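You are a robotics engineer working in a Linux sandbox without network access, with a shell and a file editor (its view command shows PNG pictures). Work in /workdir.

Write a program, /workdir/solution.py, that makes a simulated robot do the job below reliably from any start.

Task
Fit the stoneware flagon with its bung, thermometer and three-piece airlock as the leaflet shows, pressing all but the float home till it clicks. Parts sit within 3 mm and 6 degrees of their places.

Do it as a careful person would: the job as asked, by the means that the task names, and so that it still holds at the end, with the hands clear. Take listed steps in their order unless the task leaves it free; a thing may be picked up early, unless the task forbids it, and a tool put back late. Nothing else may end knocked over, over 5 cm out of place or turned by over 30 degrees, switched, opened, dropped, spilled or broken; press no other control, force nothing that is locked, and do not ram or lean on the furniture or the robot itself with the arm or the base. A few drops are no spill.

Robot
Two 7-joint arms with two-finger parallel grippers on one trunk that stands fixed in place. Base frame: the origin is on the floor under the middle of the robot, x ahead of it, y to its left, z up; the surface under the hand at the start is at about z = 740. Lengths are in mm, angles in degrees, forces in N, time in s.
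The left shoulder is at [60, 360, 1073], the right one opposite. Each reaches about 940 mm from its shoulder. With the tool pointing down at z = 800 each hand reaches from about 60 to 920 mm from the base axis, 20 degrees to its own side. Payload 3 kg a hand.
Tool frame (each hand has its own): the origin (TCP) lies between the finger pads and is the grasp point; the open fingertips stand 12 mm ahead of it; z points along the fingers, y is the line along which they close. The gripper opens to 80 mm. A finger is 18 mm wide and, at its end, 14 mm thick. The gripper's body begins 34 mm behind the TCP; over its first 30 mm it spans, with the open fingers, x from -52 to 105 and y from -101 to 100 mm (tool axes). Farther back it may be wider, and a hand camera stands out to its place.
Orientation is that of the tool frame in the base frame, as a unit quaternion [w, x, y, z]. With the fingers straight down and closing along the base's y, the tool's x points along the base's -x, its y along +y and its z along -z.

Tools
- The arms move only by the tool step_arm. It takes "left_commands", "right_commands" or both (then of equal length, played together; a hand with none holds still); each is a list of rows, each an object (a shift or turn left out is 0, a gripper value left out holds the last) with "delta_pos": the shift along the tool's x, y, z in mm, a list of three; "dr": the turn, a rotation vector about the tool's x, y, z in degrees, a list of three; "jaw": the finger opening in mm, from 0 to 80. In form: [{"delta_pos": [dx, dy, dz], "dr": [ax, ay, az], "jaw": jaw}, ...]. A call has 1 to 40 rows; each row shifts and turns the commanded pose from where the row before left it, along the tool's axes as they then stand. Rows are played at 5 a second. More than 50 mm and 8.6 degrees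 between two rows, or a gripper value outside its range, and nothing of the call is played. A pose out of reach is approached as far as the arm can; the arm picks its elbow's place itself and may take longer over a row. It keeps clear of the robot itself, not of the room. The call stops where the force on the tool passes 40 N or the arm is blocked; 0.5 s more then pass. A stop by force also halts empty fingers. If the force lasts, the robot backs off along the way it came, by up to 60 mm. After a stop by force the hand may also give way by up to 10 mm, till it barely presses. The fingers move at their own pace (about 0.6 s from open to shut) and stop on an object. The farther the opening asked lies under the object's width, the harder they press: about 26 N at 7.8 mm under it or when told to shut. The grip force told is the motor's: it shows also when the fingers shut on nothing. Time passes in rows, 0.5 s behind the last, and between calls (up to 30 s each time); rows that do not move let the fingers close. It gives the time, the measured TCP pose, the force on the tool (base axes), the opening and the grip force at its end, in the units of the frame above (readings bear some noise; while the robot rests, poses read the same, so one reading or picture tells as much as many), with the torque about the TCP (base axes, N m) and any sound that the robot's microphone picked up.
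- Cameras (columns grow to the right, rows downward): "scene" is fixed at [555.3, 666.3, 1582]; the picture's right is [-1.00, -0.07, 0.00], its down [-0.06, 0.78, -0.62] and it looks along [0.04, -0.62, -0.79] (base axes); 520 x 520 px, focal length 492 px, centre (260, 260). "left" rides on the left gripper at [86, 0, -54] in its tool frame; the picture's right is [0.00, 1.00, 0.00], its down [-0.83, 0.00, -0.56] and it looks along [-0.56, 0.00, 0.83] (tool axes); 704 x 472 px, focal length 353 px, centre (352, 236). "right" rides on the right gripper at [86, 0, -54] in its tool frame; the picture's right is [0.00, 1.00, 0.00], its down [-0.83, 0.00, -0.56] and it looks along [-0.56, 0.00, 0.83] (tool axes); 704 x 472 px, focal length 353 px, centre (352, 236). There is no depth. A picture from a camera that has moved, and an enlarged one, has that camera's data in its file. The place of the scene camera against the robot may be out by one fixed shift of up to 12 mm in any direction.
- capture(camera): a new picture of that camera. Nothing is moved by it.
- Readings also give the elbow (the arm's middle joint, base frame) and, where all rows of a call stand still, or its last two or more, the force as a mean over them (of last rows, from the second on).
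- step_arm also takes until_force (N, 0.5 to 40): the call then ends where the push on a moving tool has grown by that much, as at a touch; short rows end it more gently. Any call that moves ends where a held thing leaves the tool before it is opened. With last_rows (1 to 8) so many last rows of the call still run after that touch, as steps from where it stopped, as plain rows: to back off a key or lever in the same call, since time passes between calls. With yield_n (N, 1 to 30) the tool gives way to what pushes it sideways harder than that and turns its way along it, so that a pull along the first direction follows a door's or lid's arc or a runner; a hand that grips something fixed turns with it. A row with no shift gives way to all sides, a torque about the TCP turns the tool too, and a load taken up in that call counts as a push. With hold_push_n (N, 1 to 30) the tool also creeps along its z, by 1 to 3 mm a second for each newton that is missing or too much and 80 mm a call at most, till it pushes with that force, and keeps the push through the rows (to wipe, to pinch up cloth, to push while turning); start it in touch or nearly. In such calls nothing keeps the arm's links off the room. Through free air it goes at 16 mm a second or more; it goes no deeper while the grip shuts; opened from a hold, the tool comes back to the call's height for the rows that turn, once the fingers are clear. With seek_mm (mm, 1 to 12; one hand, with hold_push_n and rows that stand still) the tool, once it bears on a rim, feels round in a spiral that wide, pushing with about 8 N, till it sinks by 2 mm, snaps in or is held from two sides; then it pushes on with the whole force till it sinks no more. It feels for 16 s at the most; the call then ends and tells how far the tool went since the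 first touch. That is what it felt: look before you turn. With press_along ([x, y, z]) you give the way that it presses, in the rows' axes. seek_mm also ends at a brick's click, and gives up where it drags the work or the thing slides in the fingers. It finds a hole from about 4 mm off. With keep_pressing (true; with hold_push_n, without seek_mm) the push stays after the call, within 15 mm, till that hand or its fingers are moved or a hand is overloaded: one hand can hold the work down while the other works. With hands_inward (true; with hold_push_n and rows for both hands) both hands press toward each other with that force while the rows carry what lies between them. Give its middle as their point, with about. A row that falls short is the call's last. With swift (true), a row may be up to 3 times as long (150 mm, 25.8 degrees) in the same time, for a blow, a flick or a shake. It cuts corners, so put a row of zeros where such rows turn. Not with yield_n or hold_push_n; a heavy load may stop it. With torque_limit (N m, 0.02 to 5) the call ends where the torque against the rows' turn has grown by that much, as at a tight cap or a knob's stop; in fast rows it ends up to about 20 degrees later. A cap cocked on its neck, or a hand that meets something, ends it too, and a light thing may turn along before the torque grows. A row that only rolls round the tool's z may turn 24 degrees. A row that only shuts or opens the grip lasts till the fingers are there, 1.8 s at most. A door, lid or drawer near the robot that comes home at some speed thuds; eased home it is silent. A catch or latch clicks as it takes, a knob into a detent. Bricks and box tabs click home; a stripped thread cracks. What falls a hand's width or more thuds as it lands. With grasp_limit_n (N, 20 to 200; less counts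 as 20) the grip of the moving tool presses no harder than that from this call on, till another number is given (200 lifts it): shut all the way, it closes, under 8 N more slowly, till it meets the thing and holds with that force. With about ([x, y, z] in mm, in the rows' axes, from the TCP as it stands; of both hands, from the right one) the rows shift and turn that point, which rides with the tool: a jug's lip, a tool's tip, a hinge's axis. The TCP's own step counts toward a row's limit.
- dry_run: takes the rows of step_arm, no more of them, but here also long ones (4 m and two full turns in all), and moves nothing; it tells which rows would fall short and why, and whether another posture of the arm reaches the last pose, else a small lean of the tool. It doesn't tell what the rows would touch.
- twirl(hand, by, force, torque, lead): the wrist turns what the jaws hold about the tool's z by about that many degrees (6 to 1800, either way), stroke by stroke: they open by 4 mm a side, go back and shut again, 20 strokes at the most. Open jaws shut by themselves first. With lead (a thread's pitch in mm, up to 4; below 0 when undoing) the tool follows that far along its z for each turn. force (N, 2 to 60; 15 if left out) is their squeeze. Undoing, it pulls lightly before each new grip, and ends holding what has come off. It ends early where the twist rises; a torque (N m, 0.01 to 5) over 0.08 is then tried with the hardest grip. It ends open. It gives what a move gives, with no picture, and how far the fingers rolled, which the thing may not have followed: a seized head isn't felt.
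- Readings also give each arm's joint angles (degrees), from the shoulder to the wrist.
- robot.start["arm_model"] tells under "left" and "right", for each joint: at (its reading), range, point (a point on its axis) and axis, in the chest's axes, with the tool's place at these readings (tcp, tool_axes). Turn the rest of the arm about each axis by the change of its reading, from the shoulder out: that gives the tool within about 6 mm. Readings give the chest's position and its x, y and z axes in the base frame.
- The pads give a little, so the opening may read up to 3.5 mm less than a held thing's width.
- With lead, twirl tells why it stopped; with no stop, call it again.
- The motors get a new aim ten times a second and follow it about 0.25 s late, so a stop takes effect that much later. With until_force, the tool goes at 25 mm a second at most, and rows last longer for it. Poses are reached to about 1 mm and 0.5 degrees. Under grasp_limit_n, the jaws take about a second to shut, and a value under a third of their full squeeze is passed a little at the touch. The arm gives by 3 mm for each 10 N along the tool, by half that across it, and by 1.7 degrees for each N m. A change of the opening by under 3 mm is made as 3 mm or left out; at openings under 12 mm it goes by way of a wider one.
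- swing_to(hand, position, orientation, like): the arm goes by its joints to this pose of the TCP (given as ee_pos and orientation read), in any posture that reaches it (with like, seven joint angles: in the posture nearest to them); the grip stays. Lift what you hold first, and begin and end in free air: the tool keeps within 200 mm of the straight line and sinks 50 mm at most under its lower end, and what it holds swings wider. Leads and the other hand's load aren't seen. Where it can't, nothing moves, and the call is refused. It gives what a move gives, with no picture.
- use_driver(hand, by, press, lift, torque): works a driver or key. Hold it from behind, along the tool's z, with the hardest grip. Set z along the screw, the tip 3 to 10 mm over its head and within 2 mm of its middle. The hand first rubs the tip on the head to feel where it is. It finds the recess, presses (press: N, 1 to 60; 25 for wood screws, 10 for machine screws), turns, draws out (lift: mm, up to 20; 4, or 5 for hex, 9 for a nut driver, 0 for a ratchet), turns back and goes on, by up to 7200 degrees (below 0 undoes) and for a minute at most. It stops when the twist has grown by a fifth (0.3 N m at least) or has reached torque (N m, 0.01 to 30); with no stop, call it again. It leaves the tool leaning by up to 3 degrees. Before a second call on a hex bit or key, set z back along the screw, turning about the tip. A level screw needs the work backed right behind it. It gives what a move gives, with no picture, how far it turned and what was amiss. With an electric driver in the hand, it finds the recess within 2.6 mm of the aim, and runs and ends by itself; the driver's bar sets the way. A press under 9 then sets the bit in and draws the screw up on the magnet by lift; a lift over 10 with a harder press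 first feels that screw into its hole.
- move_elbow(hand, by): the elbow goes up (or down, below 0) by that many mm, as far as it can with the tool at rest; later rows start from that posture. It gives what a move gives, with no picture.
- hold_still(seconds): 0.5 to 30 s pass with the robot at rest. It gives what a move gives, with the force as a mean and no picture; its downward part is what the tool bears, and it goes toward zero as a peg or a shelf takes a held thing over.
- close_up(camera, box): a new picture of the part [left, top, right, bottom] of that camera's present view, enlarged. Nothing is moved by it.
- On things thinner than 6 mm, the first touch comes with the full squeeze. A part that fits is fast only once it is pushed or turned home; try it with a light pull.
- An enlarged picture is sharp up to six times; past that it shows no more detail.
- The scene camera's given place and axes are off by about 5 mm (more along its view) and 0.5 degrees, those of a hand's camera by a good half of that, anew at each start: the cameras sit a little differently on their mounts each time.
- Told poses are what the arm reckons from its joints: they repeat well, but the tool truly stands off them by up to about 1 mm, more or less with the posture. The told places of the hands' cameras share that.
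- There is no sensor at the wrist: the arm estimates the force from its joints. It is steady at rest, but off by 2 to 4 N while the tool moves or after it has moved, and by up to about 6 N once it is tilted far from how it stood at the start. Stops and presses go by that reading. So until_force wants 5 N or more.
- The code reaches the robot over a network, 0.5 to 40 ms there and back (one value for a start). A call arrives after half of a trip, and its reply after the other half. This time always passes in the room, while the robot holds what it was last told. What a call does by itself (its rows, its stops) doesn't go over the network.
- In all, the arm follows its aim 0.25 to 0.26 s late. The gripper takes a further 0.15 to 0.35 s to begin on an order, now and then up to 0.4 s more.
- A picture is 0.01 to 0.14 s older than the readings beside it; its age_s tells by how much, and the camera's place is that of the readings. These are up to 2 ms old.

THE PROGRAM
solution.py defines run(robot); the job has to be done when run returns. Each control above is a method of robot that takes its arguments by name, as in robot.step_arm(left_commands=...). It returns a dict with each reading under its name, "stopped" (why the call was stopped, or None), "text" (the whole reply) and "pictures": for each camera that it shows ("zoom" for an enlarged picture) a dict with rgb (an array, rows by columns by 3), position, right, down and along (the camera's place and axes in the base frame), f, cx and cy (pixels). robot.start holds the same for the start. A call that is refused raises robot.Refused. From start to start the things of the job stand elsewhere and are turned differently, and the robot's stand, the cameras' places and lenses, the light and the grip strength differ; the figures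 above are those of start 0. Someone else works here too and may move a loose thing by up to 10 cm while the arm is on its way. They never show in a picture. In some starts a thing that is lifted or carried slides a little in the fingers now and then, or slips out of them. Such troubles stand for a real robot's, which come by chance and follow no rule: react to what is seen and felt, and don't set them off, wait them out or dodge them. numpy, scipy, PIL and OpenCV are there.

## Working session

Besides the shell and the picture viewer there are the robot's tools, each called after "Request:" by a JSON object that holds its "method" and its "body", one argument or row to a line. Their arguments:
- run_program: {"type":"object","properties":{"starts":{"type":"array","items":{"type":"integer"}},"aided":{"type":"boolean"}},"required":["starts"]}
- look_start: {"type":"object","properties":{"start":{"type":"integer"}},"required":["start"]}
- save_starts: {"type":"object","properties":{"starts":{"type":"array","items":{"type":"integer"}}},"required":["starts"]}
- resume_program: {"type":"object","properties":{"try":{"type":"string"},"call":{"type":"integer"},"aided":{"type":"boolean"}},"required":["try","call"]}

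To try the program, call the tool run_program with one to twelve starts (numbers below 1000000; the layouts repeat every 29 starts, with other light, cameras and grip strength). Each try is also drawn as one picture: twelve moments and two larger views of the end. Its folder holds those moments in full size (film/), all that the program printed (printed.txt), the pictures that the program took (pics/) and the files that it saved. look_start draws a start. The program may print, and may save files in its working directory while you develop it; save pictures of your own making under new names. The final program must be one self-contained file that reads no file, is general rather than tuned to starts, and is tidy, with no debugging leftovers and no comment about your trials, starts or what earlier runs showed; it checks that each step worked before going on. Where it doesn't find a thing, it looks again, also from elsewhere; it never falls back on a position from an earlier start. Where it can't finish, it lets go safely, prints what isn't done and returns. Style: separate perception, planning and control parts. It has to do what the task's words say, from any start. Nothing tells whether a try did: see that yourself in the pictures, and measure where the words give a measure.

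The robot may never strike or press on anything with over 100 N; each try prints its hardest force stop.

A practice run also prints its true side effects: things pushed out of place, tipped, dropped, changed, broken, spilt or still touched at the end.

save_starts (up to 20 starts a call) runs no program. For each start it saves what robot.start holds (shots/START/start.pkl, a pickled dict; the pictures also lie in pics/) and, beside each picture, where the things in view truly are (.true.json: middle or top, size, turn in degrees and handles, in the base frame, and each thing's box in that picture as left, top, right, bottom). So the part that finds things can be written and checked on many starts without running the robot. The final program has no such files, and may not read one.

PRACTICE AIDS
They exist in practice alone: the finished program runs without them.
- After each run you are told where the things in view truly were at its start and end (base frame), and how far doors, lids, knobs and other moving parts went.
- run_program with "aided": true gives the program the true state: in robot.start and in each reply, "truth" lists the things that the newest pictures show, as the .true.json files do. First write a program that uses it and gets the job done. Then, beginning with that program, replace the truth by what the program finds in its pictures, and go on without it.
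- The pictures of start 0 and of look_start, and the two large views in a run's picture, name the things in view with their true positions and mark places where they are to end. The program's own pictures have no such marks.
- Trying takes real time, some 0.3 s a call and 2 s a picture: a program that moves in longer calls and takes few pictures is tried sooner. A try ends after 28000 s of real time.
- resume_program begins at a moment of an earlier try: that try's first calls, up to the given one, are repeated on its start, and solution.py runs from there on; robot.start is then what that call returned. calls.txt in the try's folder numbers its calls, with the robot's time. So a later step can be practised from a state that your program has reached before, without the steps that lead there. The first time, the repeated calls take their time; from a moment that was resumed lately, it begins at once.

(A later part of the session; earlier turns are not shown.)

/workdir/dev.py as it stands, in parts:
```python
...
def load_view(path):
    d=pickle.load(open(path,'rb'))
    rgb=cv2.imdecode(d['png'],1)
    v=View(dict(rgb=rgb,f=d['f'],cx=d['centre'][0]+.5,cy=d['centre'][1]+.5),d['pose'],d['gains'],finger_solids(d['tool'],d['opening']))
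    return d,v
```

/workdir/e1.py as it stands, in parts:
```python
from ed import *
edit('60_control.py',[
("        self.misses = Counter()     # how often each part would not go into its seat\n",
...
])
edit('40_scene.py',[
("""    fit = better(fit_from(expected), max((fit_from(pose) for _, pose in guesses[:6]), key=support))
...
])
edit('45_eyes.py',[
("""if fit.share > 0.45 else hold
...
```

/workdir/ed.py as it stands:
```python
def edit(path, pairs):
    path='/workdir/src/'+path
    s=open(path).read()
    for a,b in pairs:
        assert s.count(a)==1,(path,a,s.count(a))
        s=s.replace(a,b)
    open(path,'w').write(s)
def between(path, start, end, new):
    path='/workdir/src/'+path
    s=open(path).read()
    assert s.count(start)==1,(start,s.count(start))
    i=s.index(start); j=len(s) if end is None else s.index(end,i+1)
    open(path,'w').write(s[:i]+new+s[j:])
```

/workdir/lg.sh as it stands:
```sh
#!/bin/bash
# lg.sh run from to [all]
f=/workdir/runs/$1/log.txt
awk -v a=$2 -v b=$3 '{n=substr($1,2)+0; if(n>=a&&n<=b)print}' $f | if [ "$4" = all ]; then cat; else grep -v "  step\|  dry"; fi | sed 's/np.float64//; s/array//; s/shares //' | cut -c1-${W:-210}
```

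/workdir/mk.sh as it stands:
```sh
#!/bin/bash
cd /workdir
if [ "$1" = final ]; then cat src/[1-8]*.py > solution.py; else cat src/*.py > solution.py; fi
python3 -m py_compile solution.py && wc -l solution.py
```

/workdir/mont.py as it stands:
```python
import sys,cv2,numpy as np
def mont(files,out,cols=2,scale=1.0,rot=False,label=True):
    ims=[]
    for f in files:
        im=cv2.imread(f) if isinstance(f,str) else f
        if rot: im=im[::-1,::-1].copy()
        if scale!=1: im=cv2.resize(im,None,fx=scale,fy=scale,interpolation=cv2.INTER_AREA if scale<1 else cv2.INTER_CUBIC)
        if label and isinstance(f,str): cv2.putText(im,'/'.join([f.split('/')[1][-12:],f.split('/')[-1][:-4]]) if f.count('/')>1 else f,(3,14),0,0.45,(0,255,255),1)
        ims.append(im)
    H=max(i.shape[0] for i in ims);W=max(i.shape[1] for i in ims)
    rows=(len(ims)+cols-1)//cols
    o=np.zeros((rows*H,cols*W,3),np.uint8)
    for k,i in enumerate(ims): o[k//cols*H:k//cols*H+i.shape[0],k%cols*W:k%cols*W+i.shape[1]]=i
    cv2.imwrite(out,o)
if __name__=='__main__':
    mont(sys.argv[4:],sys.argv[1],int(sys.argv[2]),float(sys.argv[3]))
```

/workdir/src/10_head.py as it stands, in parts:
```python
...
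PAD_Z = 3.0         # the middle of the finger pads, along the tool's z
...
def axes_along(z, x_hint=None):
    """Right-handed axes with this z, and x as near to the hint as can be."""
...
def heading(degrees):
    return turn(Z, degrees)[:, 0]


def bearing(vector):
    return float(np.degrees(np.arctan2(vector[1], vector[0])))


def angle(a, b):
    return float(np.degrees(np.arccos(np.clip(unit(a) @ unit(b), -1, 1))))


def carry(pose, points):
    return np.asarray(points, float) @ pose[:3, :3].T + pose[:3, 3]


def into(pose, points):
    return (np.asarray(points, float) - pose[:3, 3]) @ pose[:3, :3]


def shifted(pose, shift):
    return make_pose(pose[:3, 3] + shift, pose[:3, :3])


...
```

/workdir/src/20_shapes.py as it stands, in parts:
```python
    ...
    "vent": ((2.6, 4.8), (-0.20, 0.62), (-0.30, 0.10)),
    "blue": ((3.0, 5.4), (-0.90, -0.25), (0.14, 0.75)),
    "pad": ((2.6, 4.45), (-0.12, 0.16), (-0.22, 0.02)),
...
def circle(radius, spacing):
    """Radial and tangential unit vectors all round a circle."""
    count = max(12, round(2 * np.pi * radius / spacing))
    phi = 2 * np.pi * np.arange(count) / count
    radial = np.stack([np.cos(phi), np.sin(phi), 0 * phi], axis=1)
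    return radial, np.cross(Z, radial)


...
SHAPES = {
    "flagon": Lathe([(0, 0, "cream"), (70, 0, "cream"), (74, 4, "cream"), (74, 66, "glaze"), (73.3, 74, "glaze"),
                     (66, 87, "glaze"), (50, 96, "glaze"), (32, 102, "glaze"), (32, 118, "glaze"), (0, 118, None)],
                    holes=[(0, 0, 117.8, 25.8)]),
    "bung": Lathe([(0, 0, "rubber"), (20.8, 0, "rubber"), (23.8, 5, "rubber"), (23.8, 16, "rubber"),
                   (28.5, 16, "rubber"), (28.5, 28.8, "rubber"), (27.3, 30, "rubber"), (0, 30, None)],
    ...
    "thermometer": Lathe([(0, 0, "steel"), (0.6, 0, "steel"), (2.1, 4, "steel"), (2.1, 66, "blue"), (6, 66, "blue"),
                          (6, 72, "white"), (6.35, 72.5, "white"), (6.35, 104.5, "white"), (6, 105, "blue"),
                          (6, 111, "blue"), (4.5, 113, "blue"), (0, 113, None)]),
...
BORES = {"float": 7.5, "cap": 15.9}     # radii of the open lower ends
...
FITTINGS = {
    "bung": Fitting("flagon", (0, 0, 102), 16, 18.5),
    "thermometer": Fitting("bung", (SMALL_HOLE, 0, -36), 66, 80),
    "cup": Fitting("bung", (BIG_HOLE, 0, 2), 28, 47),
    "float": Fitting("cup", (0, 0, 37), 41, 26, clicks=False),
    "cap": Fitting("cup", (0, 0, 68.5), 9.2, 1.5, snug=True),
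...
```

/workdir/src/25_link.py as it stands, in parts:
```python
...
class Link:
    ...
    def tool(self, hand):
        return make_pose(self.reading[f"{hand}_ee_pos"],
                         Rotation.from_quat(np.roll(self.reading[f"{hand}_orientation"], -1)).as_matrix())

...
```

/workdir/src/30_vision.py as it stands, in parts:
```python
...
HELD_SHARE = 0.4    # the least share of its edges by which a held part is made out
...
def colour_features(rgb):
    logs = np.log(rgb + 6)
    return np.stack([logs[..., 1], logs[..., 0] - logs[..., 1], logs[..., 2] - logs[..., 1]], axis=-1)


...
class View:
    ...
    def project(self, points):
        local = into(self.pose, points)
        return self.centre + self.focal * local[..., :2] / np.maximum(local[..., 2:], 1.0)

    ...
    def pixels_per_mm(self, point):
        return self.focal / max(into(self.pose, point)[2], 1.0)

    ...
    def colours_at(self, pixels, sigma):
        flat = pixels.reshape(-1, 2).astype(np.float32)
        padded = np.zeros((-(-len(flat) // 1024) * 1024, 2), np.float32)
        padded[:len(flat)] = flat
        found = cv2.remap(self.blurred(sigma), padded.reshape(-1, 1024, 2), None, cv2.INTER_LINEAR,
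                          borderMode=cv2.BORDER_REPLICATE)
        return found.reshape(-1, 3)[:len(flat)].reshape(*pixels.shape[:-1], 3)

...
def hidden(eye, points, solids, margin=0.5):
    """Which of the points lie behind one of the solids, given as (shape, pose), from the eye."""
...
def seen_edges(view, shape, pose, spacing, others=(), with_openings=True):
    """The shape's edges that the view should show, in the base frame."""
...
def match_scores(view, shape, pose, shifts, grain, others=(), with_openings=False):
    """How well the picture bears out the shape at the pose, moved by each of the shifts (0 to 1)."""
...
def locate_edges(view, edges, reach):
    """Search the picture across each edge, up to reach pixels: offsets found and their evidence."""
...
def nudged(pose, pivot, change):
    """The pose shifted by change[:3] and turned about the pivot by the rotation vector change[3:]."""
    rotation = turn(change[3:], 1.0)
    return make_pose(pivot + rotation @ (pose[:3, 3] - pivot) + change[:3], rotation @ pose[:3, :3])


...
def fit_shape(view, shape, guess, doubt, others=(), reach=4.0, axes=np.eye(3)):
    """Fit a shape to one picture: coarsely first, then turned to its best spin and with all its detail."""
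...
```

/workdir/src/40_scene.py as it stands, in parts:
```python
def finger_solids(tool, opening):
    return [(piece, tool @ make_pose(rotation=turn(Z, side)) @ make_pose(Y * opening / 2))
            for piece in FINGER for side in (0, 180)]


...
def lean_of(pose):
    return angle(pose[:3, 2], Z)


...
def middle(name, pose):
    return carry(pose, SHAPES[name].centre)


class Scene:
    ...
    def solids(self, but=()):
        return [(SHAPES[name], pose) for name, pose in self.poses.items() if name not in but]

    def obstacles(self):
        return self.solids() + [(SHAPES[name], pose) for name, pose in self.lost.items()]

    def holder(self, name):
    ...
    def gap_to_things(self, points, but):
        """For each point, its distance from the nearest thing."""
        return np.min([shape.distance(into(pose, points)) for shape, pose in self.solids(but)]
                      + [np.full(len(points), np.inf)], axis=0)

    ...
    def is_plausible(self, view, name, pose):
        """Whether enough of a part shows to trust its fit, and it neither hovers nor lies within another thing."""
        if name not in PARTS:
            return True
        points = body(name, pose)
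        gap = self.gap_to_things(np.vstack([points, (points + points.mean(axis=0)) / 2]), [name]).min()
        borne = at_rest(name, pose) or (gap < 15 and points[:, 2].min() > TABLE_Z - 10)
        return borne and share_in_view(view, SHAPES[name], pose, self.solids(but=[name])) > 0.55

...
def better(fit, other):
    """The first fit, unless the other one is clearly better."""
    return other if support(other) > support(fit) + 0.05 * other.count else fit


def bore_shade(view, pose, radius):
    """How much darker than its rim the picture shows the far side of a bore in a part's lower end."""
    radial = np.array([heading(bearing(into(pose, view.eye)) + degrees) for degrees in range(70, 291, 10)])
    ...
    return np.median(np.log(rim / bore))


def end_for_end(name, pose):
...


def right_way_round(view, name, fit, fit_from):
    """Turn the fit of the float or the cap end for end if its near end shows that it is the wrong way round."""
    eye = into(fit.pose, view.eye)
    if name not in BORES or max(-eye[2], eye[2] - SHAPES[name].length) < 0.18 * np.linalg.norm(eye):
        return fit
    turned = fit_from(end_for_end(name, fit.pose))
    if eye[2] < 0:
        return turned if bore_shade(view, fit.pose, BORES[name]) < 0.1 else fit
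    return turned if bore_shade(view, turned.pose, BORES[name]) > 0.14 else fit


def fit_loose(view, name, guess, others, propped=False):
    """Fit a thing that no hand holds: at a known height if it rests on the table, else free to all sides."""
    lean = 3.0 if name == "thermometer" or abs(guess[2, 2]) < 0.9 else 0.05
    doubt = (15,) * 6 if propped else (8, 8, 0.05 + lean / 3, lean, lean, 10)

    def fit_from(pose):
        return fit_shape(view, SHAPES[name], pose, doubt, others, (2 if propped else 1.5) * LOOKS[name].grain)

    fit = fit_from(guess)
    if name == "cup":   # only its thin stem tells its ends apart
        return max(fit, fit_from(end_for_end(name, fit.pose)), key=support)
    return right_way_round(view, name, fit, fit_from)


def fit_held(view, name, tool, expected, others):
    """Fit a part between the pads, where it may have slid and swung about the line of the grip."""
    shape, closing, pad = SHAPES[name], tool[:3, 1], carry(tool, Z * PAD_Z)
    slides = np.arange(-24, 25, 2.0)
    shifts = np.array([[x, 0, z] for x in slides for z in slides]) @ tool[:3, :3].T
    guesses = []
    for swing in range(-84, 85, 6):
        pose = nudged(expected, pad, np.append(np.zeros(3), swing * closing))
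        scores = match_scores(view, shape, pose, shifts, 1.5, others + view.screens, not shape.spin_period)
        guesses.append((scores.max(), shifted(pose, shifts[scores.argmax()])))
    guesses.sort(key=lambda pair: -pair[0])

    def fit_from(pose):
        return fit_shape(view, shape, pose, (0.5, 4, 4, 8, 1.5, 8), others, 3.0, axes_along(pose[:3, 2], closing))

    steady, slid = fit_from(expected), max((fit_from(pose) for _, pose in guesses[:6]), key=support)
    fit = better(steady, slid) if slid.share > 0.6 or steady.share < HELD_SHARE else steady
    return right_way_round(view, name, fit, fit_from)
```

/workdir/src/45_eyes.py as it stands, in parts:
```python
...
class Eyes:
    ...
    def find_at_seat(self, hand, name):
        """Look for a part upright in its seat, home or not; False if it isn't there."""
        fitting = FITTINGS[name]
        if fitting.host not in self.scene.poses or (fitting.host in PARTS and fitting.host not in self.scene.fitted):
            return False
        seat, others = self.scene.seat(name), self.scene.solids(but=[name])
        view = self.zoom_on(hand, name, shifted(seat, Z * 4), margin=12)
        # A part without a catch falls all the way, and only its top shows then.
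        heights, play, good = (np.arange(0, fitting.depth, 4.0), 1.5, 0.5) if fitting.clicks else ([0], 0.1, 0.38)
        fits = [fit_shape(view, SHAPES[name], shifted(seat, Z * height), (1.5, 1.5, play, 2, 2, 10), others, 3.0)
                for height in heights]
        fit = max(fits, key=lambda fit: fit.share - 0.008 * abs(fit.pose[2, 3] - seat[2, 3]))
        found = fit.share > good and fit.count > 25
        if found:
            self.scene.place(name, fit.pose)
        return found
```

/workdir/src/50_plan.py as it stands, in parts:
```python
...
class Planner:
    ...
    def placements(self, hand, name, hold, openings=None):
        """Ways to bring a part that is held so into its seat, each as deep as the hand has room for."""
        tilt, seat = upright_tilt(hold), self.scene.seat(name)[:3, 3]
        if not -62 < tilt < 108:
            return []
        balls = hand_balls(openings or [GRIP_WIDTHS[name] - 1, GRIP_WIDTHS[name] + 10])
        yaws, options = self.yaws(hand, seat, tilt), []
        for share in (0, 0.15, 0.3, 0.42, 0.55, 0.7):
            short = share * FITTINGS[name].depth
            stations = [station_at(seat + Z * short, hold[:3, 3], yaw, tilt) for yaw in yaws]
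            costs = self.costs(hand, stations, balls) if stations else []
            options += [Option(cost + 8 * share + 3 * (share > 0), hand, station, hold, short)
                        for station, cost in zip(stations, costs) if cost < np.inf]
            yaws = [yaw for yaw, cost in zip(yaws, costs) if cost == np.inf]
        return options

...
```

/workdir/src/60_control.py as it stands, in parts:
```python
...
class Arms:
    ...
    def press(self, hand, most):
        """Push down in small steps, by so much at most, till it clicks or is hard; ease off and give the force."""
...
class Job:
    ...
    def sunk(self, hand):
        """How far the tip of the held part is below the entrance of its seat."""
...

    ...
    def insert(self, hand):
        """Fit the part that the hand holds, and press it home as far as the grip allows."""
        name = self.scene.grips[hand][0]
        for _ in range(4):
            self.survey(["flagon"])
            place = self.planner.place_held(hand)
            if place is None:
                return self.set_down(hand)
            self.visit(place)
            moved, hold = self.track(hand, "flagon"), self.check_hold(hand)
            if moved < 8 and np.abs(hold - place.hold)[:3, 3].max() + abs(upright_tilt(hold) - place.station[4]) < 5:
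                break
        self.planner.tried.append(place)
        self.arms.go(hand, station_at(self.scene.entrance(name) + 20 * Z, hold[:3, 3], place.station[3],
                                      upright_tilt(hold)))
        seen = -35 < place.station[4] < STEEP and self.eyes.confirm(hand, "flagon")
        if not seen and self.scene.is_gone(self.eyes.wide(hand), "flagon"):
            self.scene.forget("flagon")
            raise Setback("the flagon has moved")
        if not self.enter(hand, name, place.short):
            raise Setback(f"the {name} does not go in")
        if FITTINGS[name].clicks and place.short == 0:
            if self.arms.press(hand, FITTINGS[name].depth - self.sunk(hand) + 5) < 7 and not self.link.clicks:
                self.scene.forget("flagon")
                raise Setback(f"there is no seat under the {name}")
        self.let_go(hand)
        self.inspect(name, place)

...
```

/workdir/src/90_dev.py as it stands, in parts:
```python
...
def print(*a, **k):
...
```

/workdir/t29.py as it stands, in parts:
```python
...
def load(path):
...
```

View /workdir/v/a.png

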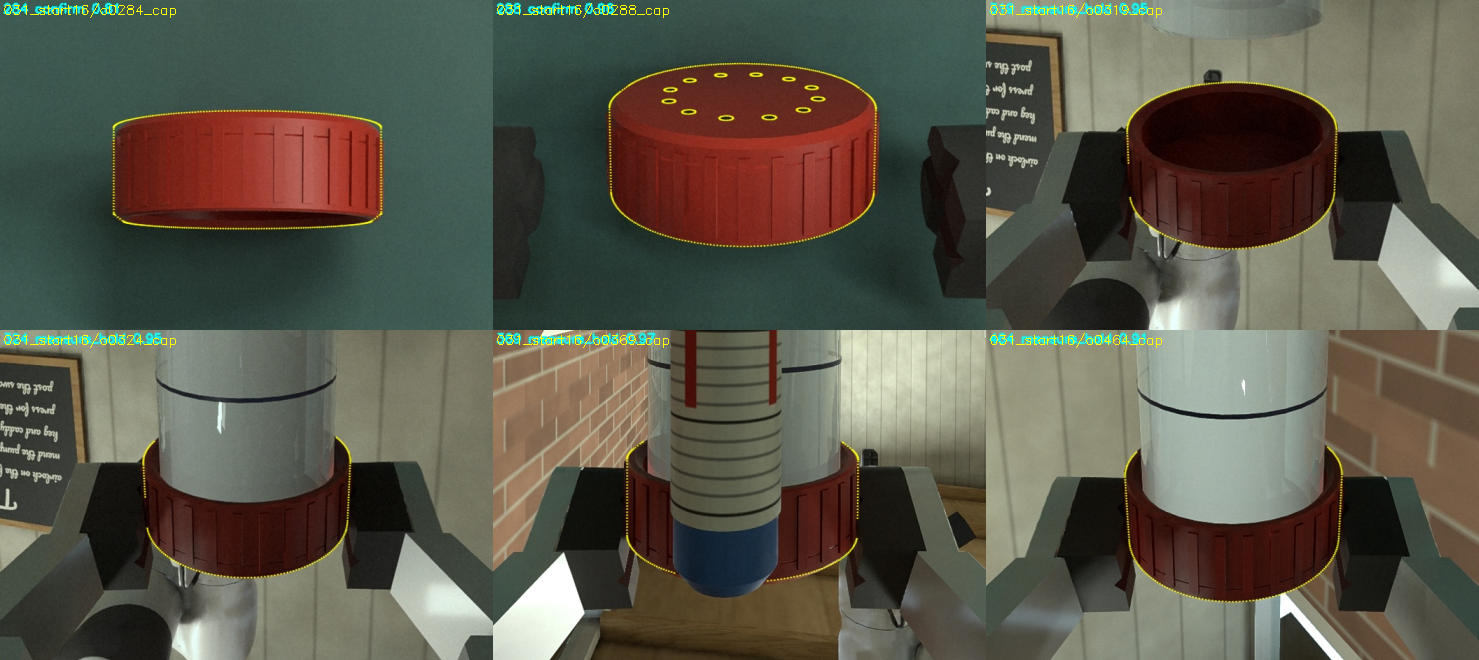

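```bash
cd /workdir; python3 - <<'EOF'
from ed import *
between('40_scene.py','def right_way_round(','def fit_loose(','''def right_way_round(view, name, fit, fit_from, others):
    """Turn the fit of the float or the cap end for end if its near end shows that it is the wrong way round."""
    eye = into(fit.pose, view.eye)
    near_end = Z * SHAPES[name].length * (eye[2] > 0)
    if (name not in BORES or max(-eye[2], eye[2] - SHAPES[name].length) < 0.18 * np.linalg.norm(eye)
            or hidden(view.eye, carry(fit.pose, [near_end]), others, 2.0)[0]):
        return fit
    turned = fit_from(end_for_end(name, fit.pose))
    if eye[2] < 0:
        return turned if bore_shade(view, fit.pose, BORES[name]) < 0.1 else fit
    return turned if bore_shade(view, turned.pose, BORES[name]) > 0.14 else fit


''')
between('40_scene.py','def fit_held(',None,'''def within_pads(name, pose, pad):
    """Whether a part's axis passes near enough to the middle of the pads for them to hold it."""
    local = into(pose, pad)
    return np.linalg.norm(local - Z * np.clip(local[2], 0, SHAPES[name].length)) < 13


def fit_held(view, name, tool, expected, others):
    """Fit a part between the pads, where it may have slid and swung about the line of the grip."""
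    shape, closing, pad = SHAPES[name], tool[:3, 1], carry(tool, Z * PAD_Z)
    slides = np.arange(-24, 25, 2.0)
    shifts = np.array([[x, 0, z] for x in slides for z in slides]) @ tool[:3, :3].T
    guesses = []
    for swing in range(-84, 85, 6):
        pose = nudged(expected, pad, np.append(np.zeros(3), swing * closing))
        scores = match_scores(view, shape, pose, shifts, 1.5, others + view.screens, not shape.spin_period)
        scores = scores * within_pads(name, pose, pad - shifts)
        guesses.append((scores.max(), shifted(pose, shifts[scores.argmax()])))
    guesses.sort(key=lambda pair: -pair[0])

    def fit_from(pose):
        return fit_shape(view, shape, pose, (0.5, 4, 4, 8, 1.5, 8), others, 3.0, axes_along(pose[:3, 2], closing))

    fit = steady = fit_from(expected)
    slid = [fit for fit in (fit_from(pose) for _, pose in guesses[:6]) if within_pads(name, fit.pose, pad)]
    slid = max(slid, key=support, default=steady)
    if slid.share > 0.6 or steady.share < HELD_SHARE:
        fit = better(steady, slid)
    return right_way_round(view, name, fit, fit_from, others)


''')
edit('40_scene.py',[
("    return right_way_round(view, name, fit, fit_from)\n","    return right_way_round(view, name, fit, fit_from, others)\n"),
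("""    local = into(pose, pad)
    return np.linalg.norm(local - Z * np.clip(local[2], 0, SHAPES[name].length)) < 13""",
"""    local = into(pose, pad)
    return np.linalg.norm(local - Z * np.clip(local[..., 2:], 0, SHAPES[name].length), axis=-1) < 13"""),
("""    fit = steady = fit_from(expected)
    slid = [fit for fit in (fit_from(pose) for _, pose in guesses[:6]) if within_pads(name, fit.pose, pad)]
    slid = max(slid, key=support, default=steady)
    if slid.share > 0.6 or steady.share < HELD_SHARE:
        fit = better(steady, slid)
""","""    steady, fits = fit_from(expected), [fit_from(pose) for _, pose in guesses[:6]]
    slid = max((fit for fit in fits if within_pads(name, fit.pose, pad)), key=support, default=steady)
    fit = better(steady, slid) if slid.share > 0.6 or steady.share < HELD_SHARE else steady
"""),
])
edit('45_eyes.py',[
("""        # A part without a catch falls all the way, and only its top shows then.
        heights, play, good = (np.arange(0, fitting.depth, 4.0), 1.5, 0.5) if fitting.clicks else ([0], 0.1, 0.38)
        fits = [fit_shape(view, SHAPES[name], shifted(seat, Z * height), (1.5, 1.5, play, 2, 2, 10), others, 3.0)
                for height in heights]
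""","""        heights, doubt, good = np.arange(0, fitting.depth, 4.0), (1.5, 1.5, 1.5, 2, 2, 10), 0.5
        if not fitting.clicks:      # it falls all the way, and only its top shows then
            heights, doubt, good = [0], (1.5, 1.5, 0.1, 0.1, 0.1, 10), 0.38
        fits = [fit_shape(view, SHAPES[name], shifted(seat, Z * height), doubt, others, 3.0) for height in heights]
""")])
EOF
tail -5 src/40_scene.py; head -3 src/45_eyes.py; ./mk.sh
cat > t41.py <<'EOF'
from dev import *
import sys
from multiprocessing import Pool
F=[]
for f in sorted(glob.glob('runs/03[01]*/v*.pkl'))+sorted(glob.glob('runs/02[34]*/v*.pkl')):
    d=pickle.load(open(f,'rb'))
    if d['method']=='measure_hold' and d['name'] in sys.argv[1].split(',') and d['name'] in d['truth']: F.append(f)
    if d['method']=='find_at_seat' and d['name']=='float' and 'seat' in sys.argv[1]: F.append(f)
F=[f for f in F if '030_start17' not in f]
def one(f):
    d,v=load_view(f); name=d['name']; others=[(SHAPES[k],p) for k,p in d['poses'].items() if k!=name]
    if d['method']=='find_at_seat':
        fit=fit_shape(v,SHAPES[name],d['guess'],(1.5,1.5,.1,.1,.1,10),others,3.0)
    else:
        if name=='bung': v.screens=finger_solids(d['tool'],d['opening']/min(1,(d['opening']+1)/57))
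        fit=fit_held(v,name,d['tool'],d['guess'],others)
    t=d['truth'].get(name)
    if not t: return f,name,d['method'],fit.share,0,0,0
    return f,name,d['method'],fit.share,np.abs(middle(name,fit.pose)-t['centre']).max(),abs(lean_of(fit.pose)-t['tilt']),np.abs(middle(name,d['fit'])-t['centre']).max()
print(len(F))
with Pool(2) as p: R=p.map(one,F)
for r in R:
    if r[3]<0.55 or r[4]>2.2 or r[5]>4: print(r[0][5:],r[1],r[2][:4],np.round(r[3:],2))
EOF
time timeout 570 python3 t41.py thermometer,cap,seat
```

```text
    slid = max((fit for fit in fits if within_pads(name, fit.pose, pad)), key=support, default=steady)
    fit = better(steady, slid) if slid.share > 0.6 or steady.share < HELD_SHARE else steady
    return right_way_round(view, name, fit, fit_from, others)


def camera_pose(picture):
    return make_pose(picture["position"], np.transpose([picture["right"], picture["down"], picture["along"]]))

2105 solution.py
272
030_start16/v0310.pkl cap meas [ 0.96  0.81 10.82  1.9 ]
030_start16/v0342.pkl cap meas [0.83 1.41 9.75 2.45]
030_start16/v0375.pkl cap meas [ 0.93  0.73 10.14  1.75]
030_start19/v0255.pkl float find [0.52 0.93 0.01 1.04]
030_start8/v0163.pkl thermometer meas [0.54 2.19 4.58 0.98]
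031_start14/v0127.pkl thermometer meas [ 0.41  1.27 10.12  1.27]
031_start15/v0127.pkl thermometer meas [0.54 0.85 9.47 0.85]
031_start16/v0220.pkl float find [0.51 1.2  0.02 0.92]
031_start17/v0106.pkl thermometer meas [ 0.52  0.81  0.87 12.27]
031_start17/v0128.pkl thermometer meas [ 0.65  9.26  5.02 11.65]
031_start17/v0268.pkl thermometer meas [0.72 2.22 0.64 2.22]
023_start0/v0112.pkl thermometer meas [0.8  2.37 0.31 2.36]
023_start2/v0289.pkl float find [0.45 1.41 0.   9.98]
024_start12/v0172.pkl thermometer meas [0.57 0.93 9.66 0.93]
024_start13/v0129.pkl thermometer meas [0.65 2.53 1.91 2.53]
024_start14/v0110.pkl thermometer meas [0.51 2.68 0.67 2.68]
024_start15/v0122.pkl thermometer meas [0.45 0.93 2.79 0.2 ]
024_start8/v0110.pkl thermometer meas [0.62 2.72 0.19 2.72]
real	1m9.060s
user	2m11.995s
sys	0m1.547s
```

```bash
cd /workdir; cat > t42.py <<'EOF'
from dev import *
ims=[]
for f in ['031_start17/v0128','031_start14/v0127','031_start15/v0127','024_start12/v0172','024_start15/v0122','031_start17/v0106']:
    d,v=load_view('runs/'+f+'.pkl'); name='thermometer'; others=[(SHAPES[k],p) for k,p in d['poses'].items() if k!=name]
    fit=fit_shape(v,SHAPES[name],d['guess'],(0.5,1,1,1,1,1),others,1.5)
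    e=seen_edges(v,SHAPES[name],fit.pose,0.7,others+v.screens)
    sc=v.pixels_per_mm(e.points.mean(0))
    pix,nrm,found,ev=locate_edges(v,e,max(3,.5*sc))
    im=np.clip(v.rgb[:,:,::-1]*1.3,0,255).astype('u1').copy()
    for p,fo,w in zip(pix,found,ev):
        cv2.circle(im,(int(p[0]*16),int(p[1]*16)),16,(0,255,0) if w>.15 and abs(fo/sc)<max(.3,1.2/sc) else (0,255,255) if w>.15 else (255,0,255),-1,cv2.LINE_AA,4)
    c=pix.mean(0).astype(int); x0=max(0,c[0]-110); y0=max(0,min(c[1]-150,472-300))
    ims.append(cv2.resize(im[y0:y0+300,x0:x0+220],None,fx=2,fy=2)); print(f,fit.share,fit.count,sc)
cv2.imwrite('v/a.png',np.vstack([np.hstack(ims[:3]),np.hstack(ims[3:])]))
EOF
python3 t42.py
```

```text
031_start17/v0128 0.5230769230769231 65 4.927553059898039
031_start14/v0127 0.5 62 4.228000896526315
031_start15/v0127 0.578125 64 4.393655036593893
024_start12/v0172 0.5471698113207547 53 4.559511037968219
024_start15/v0122 0.5172413793103449 58 4.319282386390972
031_start17/v0106 0.5538461538461539 65 4.955679731640748
```

View /workdir/v/a.png

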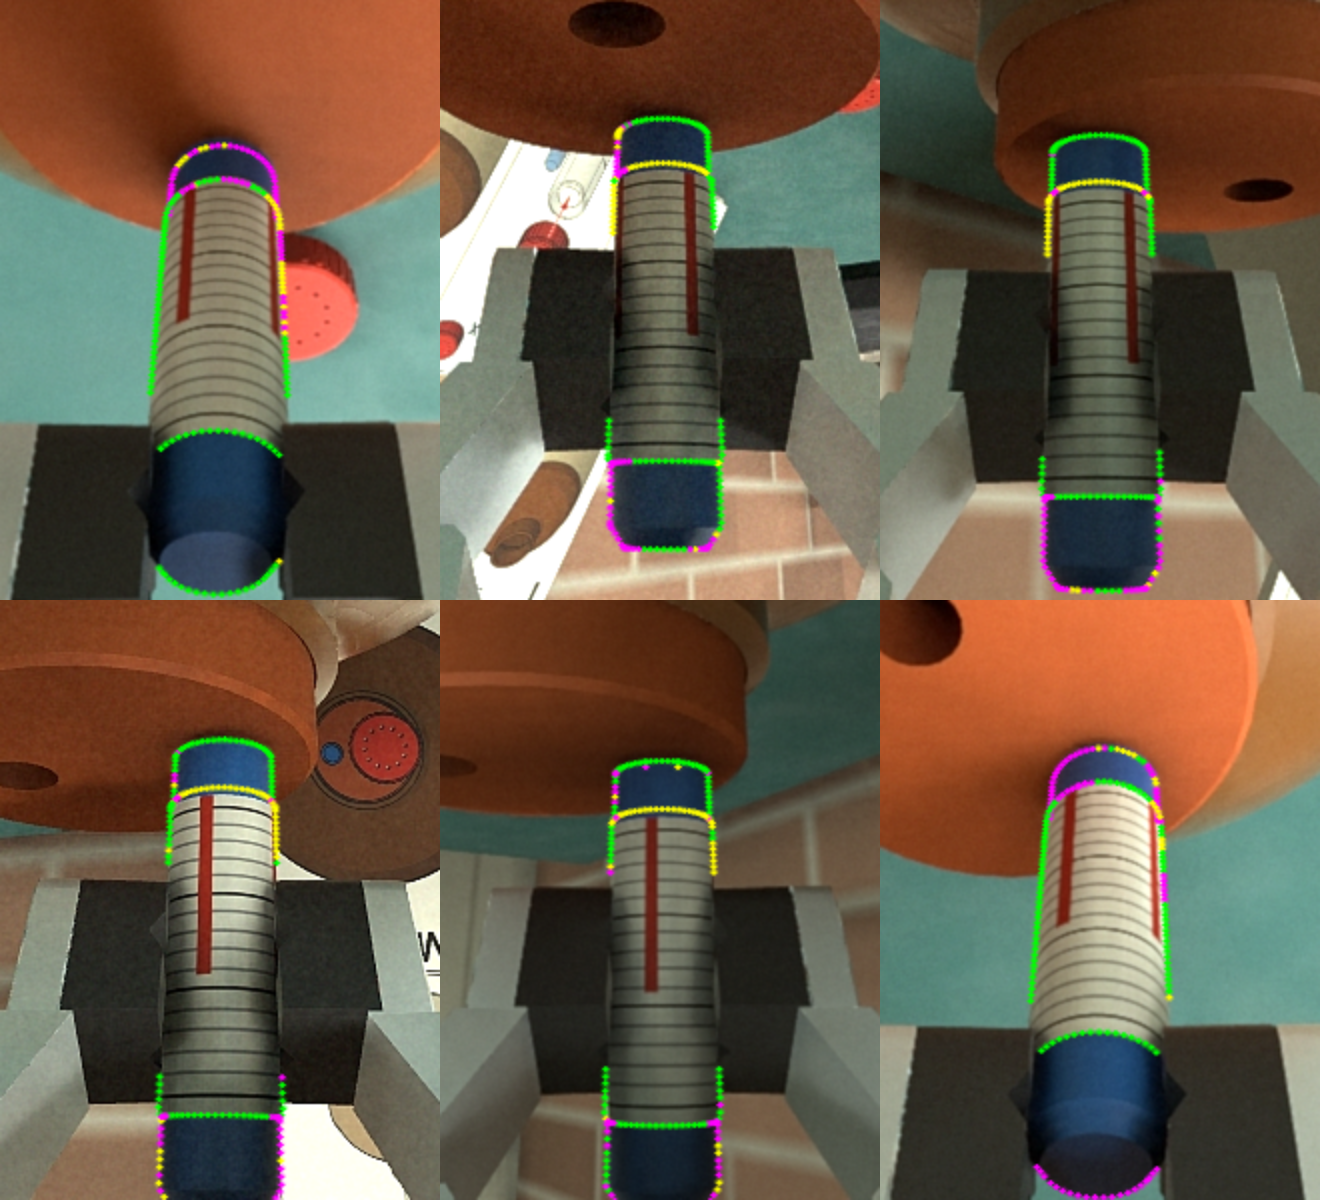

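```bash
cd /workdir; cat > t43.py <<'EOF'
from dev import *
for f in ['031_start17/v0128','031_start14/v0127','031_start15/v0127','024_start12/v0172','024_start15/v0122','031_start17/v0106']:
    d,v=load_view('runs/'+f+'.pkl'); name='thermometer'; others=[(SHAPES[k],p) for k,p in d['poses'].items() if k!=name]
    fit=fit_shape(v,SHAPES[name],d['guess'],(0.5,1,1,1,1,1),others,1.5); P=fit.pose
    b=bearing(into(P,v.eye)); out=[]
    for z in (68,108):
        for a in (-65,0,65):
            p=carry(P,6*heading(b+a)+z*Z); out.append(colour_features(v.colours_at(v.project(p[None]),1.0))[0])
    print(f,*out)
    zs=np.arange(69,75,0.1); c=v.colours_at(v.project(carry(P,6.35*heading(b)+zs[:,None]*Z)),0.7)[:,0]
    z2=np.arange(102,108,0.1); c2=v.colours_at(v.project(carry(P,6.35*heading(b)+z2[:,None]*Z)),0.7)[:,0]
    print('   boundary',zs[np.argmax(np.diff(c))]+.05, z2[np.argmin(np.diff(c2))]+.05,'elev',round(90-angle(v.eye-carry(P,72*Z),P[:3,2])))
EOF
python3 t43.py
```

```text
031_start17/v0128 [4.14 0.17 0.27] [ 3.52 -0.16  0.37] [3.59 0.31 0.16] [ 2.71 -0.15  0.26] [ 3.91 -0.64  0.35] [ 2.99 -0.12  0.09]
   boundary 72.24999999999982 105.24999999999982 elev 49
031_start14/v0127 [ 3.76 -0.1   0.29] [ 3.54 -0.37  0.33] [3.91 0.11 0.08] [ 4.   -0.14  0.2 ] [ 3.77 -0.35  0.23] [ 4.27  0.03 -0.04]
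   boundary 73.04999999999977 103.14999999999993 elev 19
031_start15/v0127 [ 3.77 -0.01  0.31] [ 3.77 -0.45  0.27] [ 3.7 -0.1  0.2] [ 3.96 -0.09  0.13] [ 3.69 -0.38  0.23] [ 3.89 -0.02 -0.  ]
   boundary 72.84999999999978 104.94999999999983 elev 19
024_start12/v0172 [ 4.35 -0.15  0.22] [ 4.15 -0.57  0.41] [ 3.82 -0.01  0.21] [ 3.99 -0.04 -0.09] [ 3.63 -0.37  0.26] [ 3.73 -0.04  0.07]
   boundary 72.84999999999978 103.24999999999993 elev 20
024_start15/v0122 [ 3.57 -0.04  0.2 ] [ 3.77 -0.45  0.37] [ 3.65 -0.06  0.22] [ 3.46  0.04 -0.03] [ 3.48 -0.41  0.24] [ 3.82 -0.07  0.08]
   boundary 72.84999999999978 104.94999999999983 elev 13
031_start17/v0106 [ 4.55 -0.01  0.35] [ 4.1  -0.23  0.4 ] [3.71 0.36 0.13] [ 2.94 -0.19  0.17] [ 4.12 -0.57  0.38] [ 3.18 -0.12  0.12]
   boundary 72.64999999999979 105.24999999999982 elev 49
```

```bash
cd /workdir; python3 - <<'EOF'
from ed import *
edit('20_shapes.py',[
('"blue": ((3.0, 5.4), (-0.90, -0.25), (0.14, 0.75))','"blue": ((2.7, 5.4), (-0.90, 0.15), (0.13, 0.75))'),
('(6, 72, "white"), (6.35, 72.5, "white")','(6, 72.7, "white"), (6.35, 73.2, "white")'),
])
edit('60_control.py',[("self.arms.press(hand, FITTINGS[name].depth - self.sunk(hand) + 5) < 7 and not self.link.clicks:",
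"self.arms.press(hand, max(FITTINGS[name].depth - self.sunk(hand), 0) + 5) < 7 and not self.link.clicks:")])
EOF
time timeout 570 python3 t41.py thermometer
```

```text
122
031_start17/v0268.pkl thermometer meas [0.8  5.68 5.31 2.22]
023_start0/v0112.pkl thermometer meas [0.86 2.33 0.32 2.36]
real	0m28.703s
user	0m52.907s
sys	0m0.856s
```

```bash
cd /workdir; python3 - <<'EOF'
from ed import *
edit('40_scene.py',[
("""    def obstacles(self):
        return self.solids() + [(SHAPES[name], pose) for name, pose in self.lost.items()]
""","""    def obstacles(self, but=()):
        return [(SHAPES[name], pose) for name, pose in {**self.lost, **self.poses}.items() if name not in but]
"""),
("for shape, pose in self.solids(but)]\n                      +","for shape, pose in self.obstacles(but)]\n                      +"),
])
edit('50_plan.py',[("if not -62 < tilt < 108:","if not -70 < tilt < 112:")])
EOF
./mk.sh; W=230 ./lg.sh 031_start17 129 290 | grep -v "move_elbow\|flagon" | cut -c1-200; ./lg.sh 031_start12 15 32;  R=runs/031_start12; python3 mont.py v/a.png 2 0.8 $R/o0021_float.jpg runs/031_start14/o0018_cup.jpg runs/031_start3/o0203_float.jpg runs/031_start14/o0046_bung.jpg
```

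```text
2105 solution.py
[129 t144] PRINT thermometer: there is no seat under the thermometer
[129 t144] ATTEMPT thermometer
[130 t144] PLAN set_down_held ('right',) ((12.9), 'right', ([560. , -60. , 804.8, -29. ,  55. ]), 'theta', -13, 'short', 0.0) 0.3s
[143 t174] search thermometer True [0.69, 0.58, 0.33] n 159 [475.4 -74.4 745.9] ERR [-0.6 -1.4 -0.1] tilt 90.8/90 
[143 t174] ATTEMPT thermometer
[148 t186] PLAN pick_to_fit ('thermometer', False) None 0.0s
[148 t186] PLAN pick_to_move ('thermometer', False) None 0.0s
[148 t186] PLAN pick_to_fit ('thermometer', True) None 0.1s
[148 t186] PLAN pick_to_move ('thermometer', True) None 0.1s
[150 t186] PLAN sweep ('thermometer',) ((5.6), 'right', ([403.6, -94.6, 757.3, -75.7,  40. ]), 'theta', array([65.9, 16.8,  0. ,  0. ,  0. ]), 'short', 0.0) 2.5s
[155 t195] confirm thermometer True [0.66] n 167 [476.  -73.8 746.5] ERR [ 0.  -0.8  0.5] tilt 93.3/90 
[161 t216] ATTEMPT thermometer
[168 t224] search thermometer False [0.94] n 33 [535.4 -57.1 745.2] ERR [ 0.4  0.9 -0.8] tilt 90.4/90 
[169 t224] find_at_seat thermometer False [0.0, 0.0, 0.03, 0.03, 0.03, 0.03, 0.02, 0.02, 0.04, 0.03, 0.03, 0.02, 0.04, 0.04, 0.03, 0.03, 0.03] n 95 [467.9  47.8 910.5] ERR [-67.1 105.8 164.5] tilt 0.4
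[170 t224] SLOW search ('thermometer', True) 7
[170 t224] search thermometer False [0.88, 0.86, 0.94, 0.91, 0.85, 0.76, 0.88, 0.32, 0.34, 0.5, 0.65, 0.55] n 32 [535.4 -57.  745.2] ERR [ 0.4  1.  -0.8] tilt 90.9/90 
[175 t234] search thermometer True [0.82, 0.52] n 169 [534.7 -60.1 745.6] ERR [-0.3 -2.1 -0.4] tilt 90.5/90 
[178 t240] PLAN pick_to_fit ('thermometer', False) ((4.5), 'right', ([570.8, -50.8, 756.4,  14.5,  30. ]), 'theta', -61, 'short', 0) 1.1s
[184 t249] confirm thermometer True [0.71] n 156 [535.2 -58.6 746.6] ERR [ 0.2 -0.6  0.6] tilt 90.1/90 
[187 t255] confirm thermometer True [0.71] n 168 [536.3 -57.9 746.7] ERR [1.3 0.1 0.7] tilt 92.0/90 
[191 t259] measure_hold thermometer True [0.62, 0.62, 0.6, 0.59, 0.57, 0.49, 0.56] n 134 [535.4 -57.9 791.6] ERR [0.4 0.1 0.6] tilt 92.0/90 pad [-8.2  0.5 92.9] tip [77.9  0.5 54.2] tilt -61.8 roll -0
[192 t259] PLAN place_held ('right',) ((2.4), 'right', ([456.1,  46.6, 900.3,   0. , -61.8]), 'theta', -62, 'short', 0) 1.0s
[193 t262] PRINT thermometer: the thermometer slipped out of the fingers
[193 t262] ATTEMPT thermometer
[198 t269] find_at_seat thermometer False [0.01, 0.01, 0.02, 0.02, 0.01, 0.03, 0.02, 0.01, 0.03, 0.03, 0.03, 0.03, 0.01, 0.02, 0.02, 0.01, 0.03] n 87 [467.3  46.9 926.6] ERR [-27.7 117.9 180.6] tilt 1
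[203 t279] search thermometer True [0.38, 0.82] n 130 [496.6 -72.1 745.4] ERR [ 1.6 -1.1 -0.6] tilt 89.2/90 
[205 t285] PLAN pick_to_fit ('thermometer', False) None 0.0s
[205 t285] PLAN pick_to_move ('thermometer', False) None 0.0s
[205 t285] PLAN pick_to_fit ('thermometer', True) None 0.1s
[205 t285] PLAN pick_to_move ('thermometer', True) None 0.1s
[207 t285] PLAN sweep ('thermometer',) ((5.4), 'left', ([ 423.3,  -92.8,  757.3, -135. ,   40. ]), 'theta', array([46.4, 12.5,  0. ,  0. ,  0. ]), 'short', 0.0) 2.7s
[212 t296] confirm thermometer True [0.82] n 167 [496.7 -71.2 745.8] ERR [ 1.7 -0.2 -0.2] tilt 92.3/90 
[217 t311] ATTEMPT thermometer
[222 t318] search thermometer False [0.8] n 49 [522.9 -62.3 745.3] ERR [-1.1  1.7 -0.7] tilt 89.8/90 
[223 t318] find_at_seat thermometer False [0.0, 0.0, 0.0, 0.03, 0.02, 0.03, 0.03, 0.04, 0.04, 0.05, 0.05, 0.06, 0.03, 0.05, 0.04, 0.05, 0.1] n 105 [467.4  46.8 926.9] ERR [-56.6 110.8 180.9] tilt 2.5/
[224 t318] SLOW search ('thermometer', True) 7
[224 t318] search thermometer False [0.88, 0.67, 0.71, 0.9, 0.92, 0.62, 0.52, 0.43, 0.4, 0.35, 0.67, 0.28] n 49 [527.9 -69.  734.6] ERR [  3.9  -5.  -11.4] tilt 89.2/90 
[230 t330] search thermometer True [0.83, 0.61] n 167 [524.1 -66.  745.4] ERR [ 0.1 -2.  -0.6] tilt 92.5/90 
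[232 t335] PLAN pick_to_fit ('thermometer', False) None 0.0s
[232 t335] PLAN pick_to_move ('thermometer', False) None 0.0s
[232 t335] PLAN pick_to_fit ('thermometer', True) None 0.1s
[232 t335] PLAN pick_to_move ('thermometer', True) None 0.1s
[233 t335] PLAN sweep ('thermometer',) ((3.0), 'right', ([549.7, -39.1, 758.8,  98.9, -35. ]), 'theta', array([  7.4, -47.4,   0. ,   0. ,   0. ]), 'short', 0.0) 2.3s
[238 t344] confirm thermometer True [0.79] n 166 [524.6 -64.  746.3] ERR [0.6 0.  0.3] tilt 92.0/90 
[244 t362] ATTEMPT thermometer
[250 t373] search thermometer True [0.82] n 161 [529.4 -98.5 745.6] ERR [ 0.4  0.5 -0.4] tilt 89.9/90 
[255 t381] PLAN pick_to_fit ('thermometer', False) ((4.2), 'right', ([566.3, -93.1, 756.4,   8.4,  30. ]), 'theta', -60, 'short', 0) 1.1s
[261 t391] confirm thermometer True [0.69] n 156 [529.2 -99.3 745.3] ERR [ 0.2 -0.3 -0.7] tilt 88.6/90 
[264 t397] confirm thermometer True [0.68] n 165 [531.1 -98.7 745. ] ERR [ 2.1  0.3 -1. ] tilt 90.6/90 
[268 t401] measure_hold thermometer True [0.67, 0.63, 0.63, 0.72, 0.62, 0.62, 0.62] n 135 [531.  -99.3 787.8] ERR [ 2.  -0.3 -2.2] tilt 89.4/90 pad [-10.3   0.2  92.2] tip [74.2 -1.4 58.7] tilt -59.5 
[269 t401] PLAN place_held ('right',) ((2.4), 'right', ([454.1,  48.5, 899.7,   0. , -59.5]), 'theta', -60, 'short', 0) 0.9s
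[275 t407] measure_hold thermometer True [0.7, 0.71, 0.64, 0.64, 0.62, 0.63, 0.64] n 134 [422.5  46.3 986. ] ERR [-0.5  0.3  1. ] tilt 37.5/35 pad [-8.8  0.3 93. ] tip [78.1 -0.5 54.2] tilt -62.2 roll
[275 t407] PLAN place_held ('right',) None 0.0s
[276 t407] PLAN set_down_held ('right',) ((5.3), 'right', ([ 620. , -120. ,  760.4,   23.2,   24.8]), 'theta', -62, 'short', 0.0) 0.6s
[285 t426] search thermometer True [0.68, 0.66] n 170 [ 585.9 -134.8  745.6] ERR [ 0.9  0.2 -0.4] tilt 92.6/90 
[285 t426] ATTEMPT thermometer
[288 t432] PLAN pick_to_fit ('thermometer', False) ((4.6), 'left', ([ 616.1, -121.8,  753.5, -156.8,    0. ]), 'theta', 93, 'short', 0) 0.5s
[15 t12] search bung True [0.78, 0.29, 0.46, 0.26] n 310 [706.9 284.1 755. ] ERR [-1.1  2.1  0. ] tilt 0.0/0 
[16 t12] search cap True [0.92, 0.85, 0.85, 0.92, 0.22, 0.63] n 513 [468.5  92.7 746.5] ERR [-0.5  1.7 -0.5] tilt 0.0/0 
[17 t12] search thermometer False [0.43, 0.3] n 118 [ 809.  -364.1  745.8] ERR [ 100.  -125.1  -54.2] tilt 89.8/2 
[18 t12] search cup True [0.94, 0.56] n 253 [ 821.1 -217.4  753.5] ERR [ 1.1  1.6 -2.5] tilt 90.4/90 
[21 t12] SLOW search ('float',) 7
[21 t12] search float True [0.38, 0.38, 0.31, 0.31, 0.3, 0.3, 0.33, 0.29, 0.56, 0.6] n 119 [818.3 434.4 750.7] ERR [260.3 286.4  -8.3] tilt 86.2/0 
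[30 t30] calibrate ('right',) True
[32 t30] search thermometer True [0.86] n 124 [ 708.7 -237.7  800.5] ERR [-0.3  1.3  0.5] tilt 1.9/2 
[32 t30] ATTEMPT bung
```

View /workdir/v/a.png

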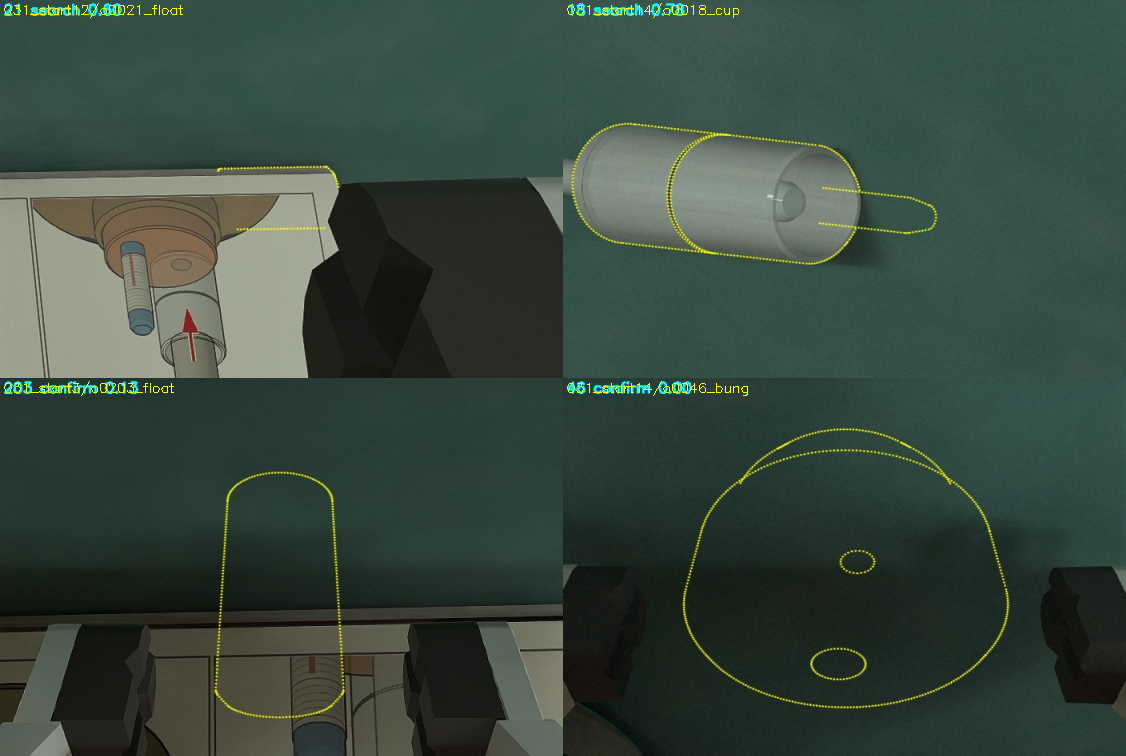

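```bash
cd /workdir; python3 - <<'EOF'
from ed import *
edit('40_scene.py',[("Whether enough of a part shows to trust its fit, and it neither hovers nor lies within another thing.","Whether enough of a part shows to trust its fit, and something bears it.")])
EOF
./mk.sh; cp -r src src_bak3
```

```text
2105 solution.py
```

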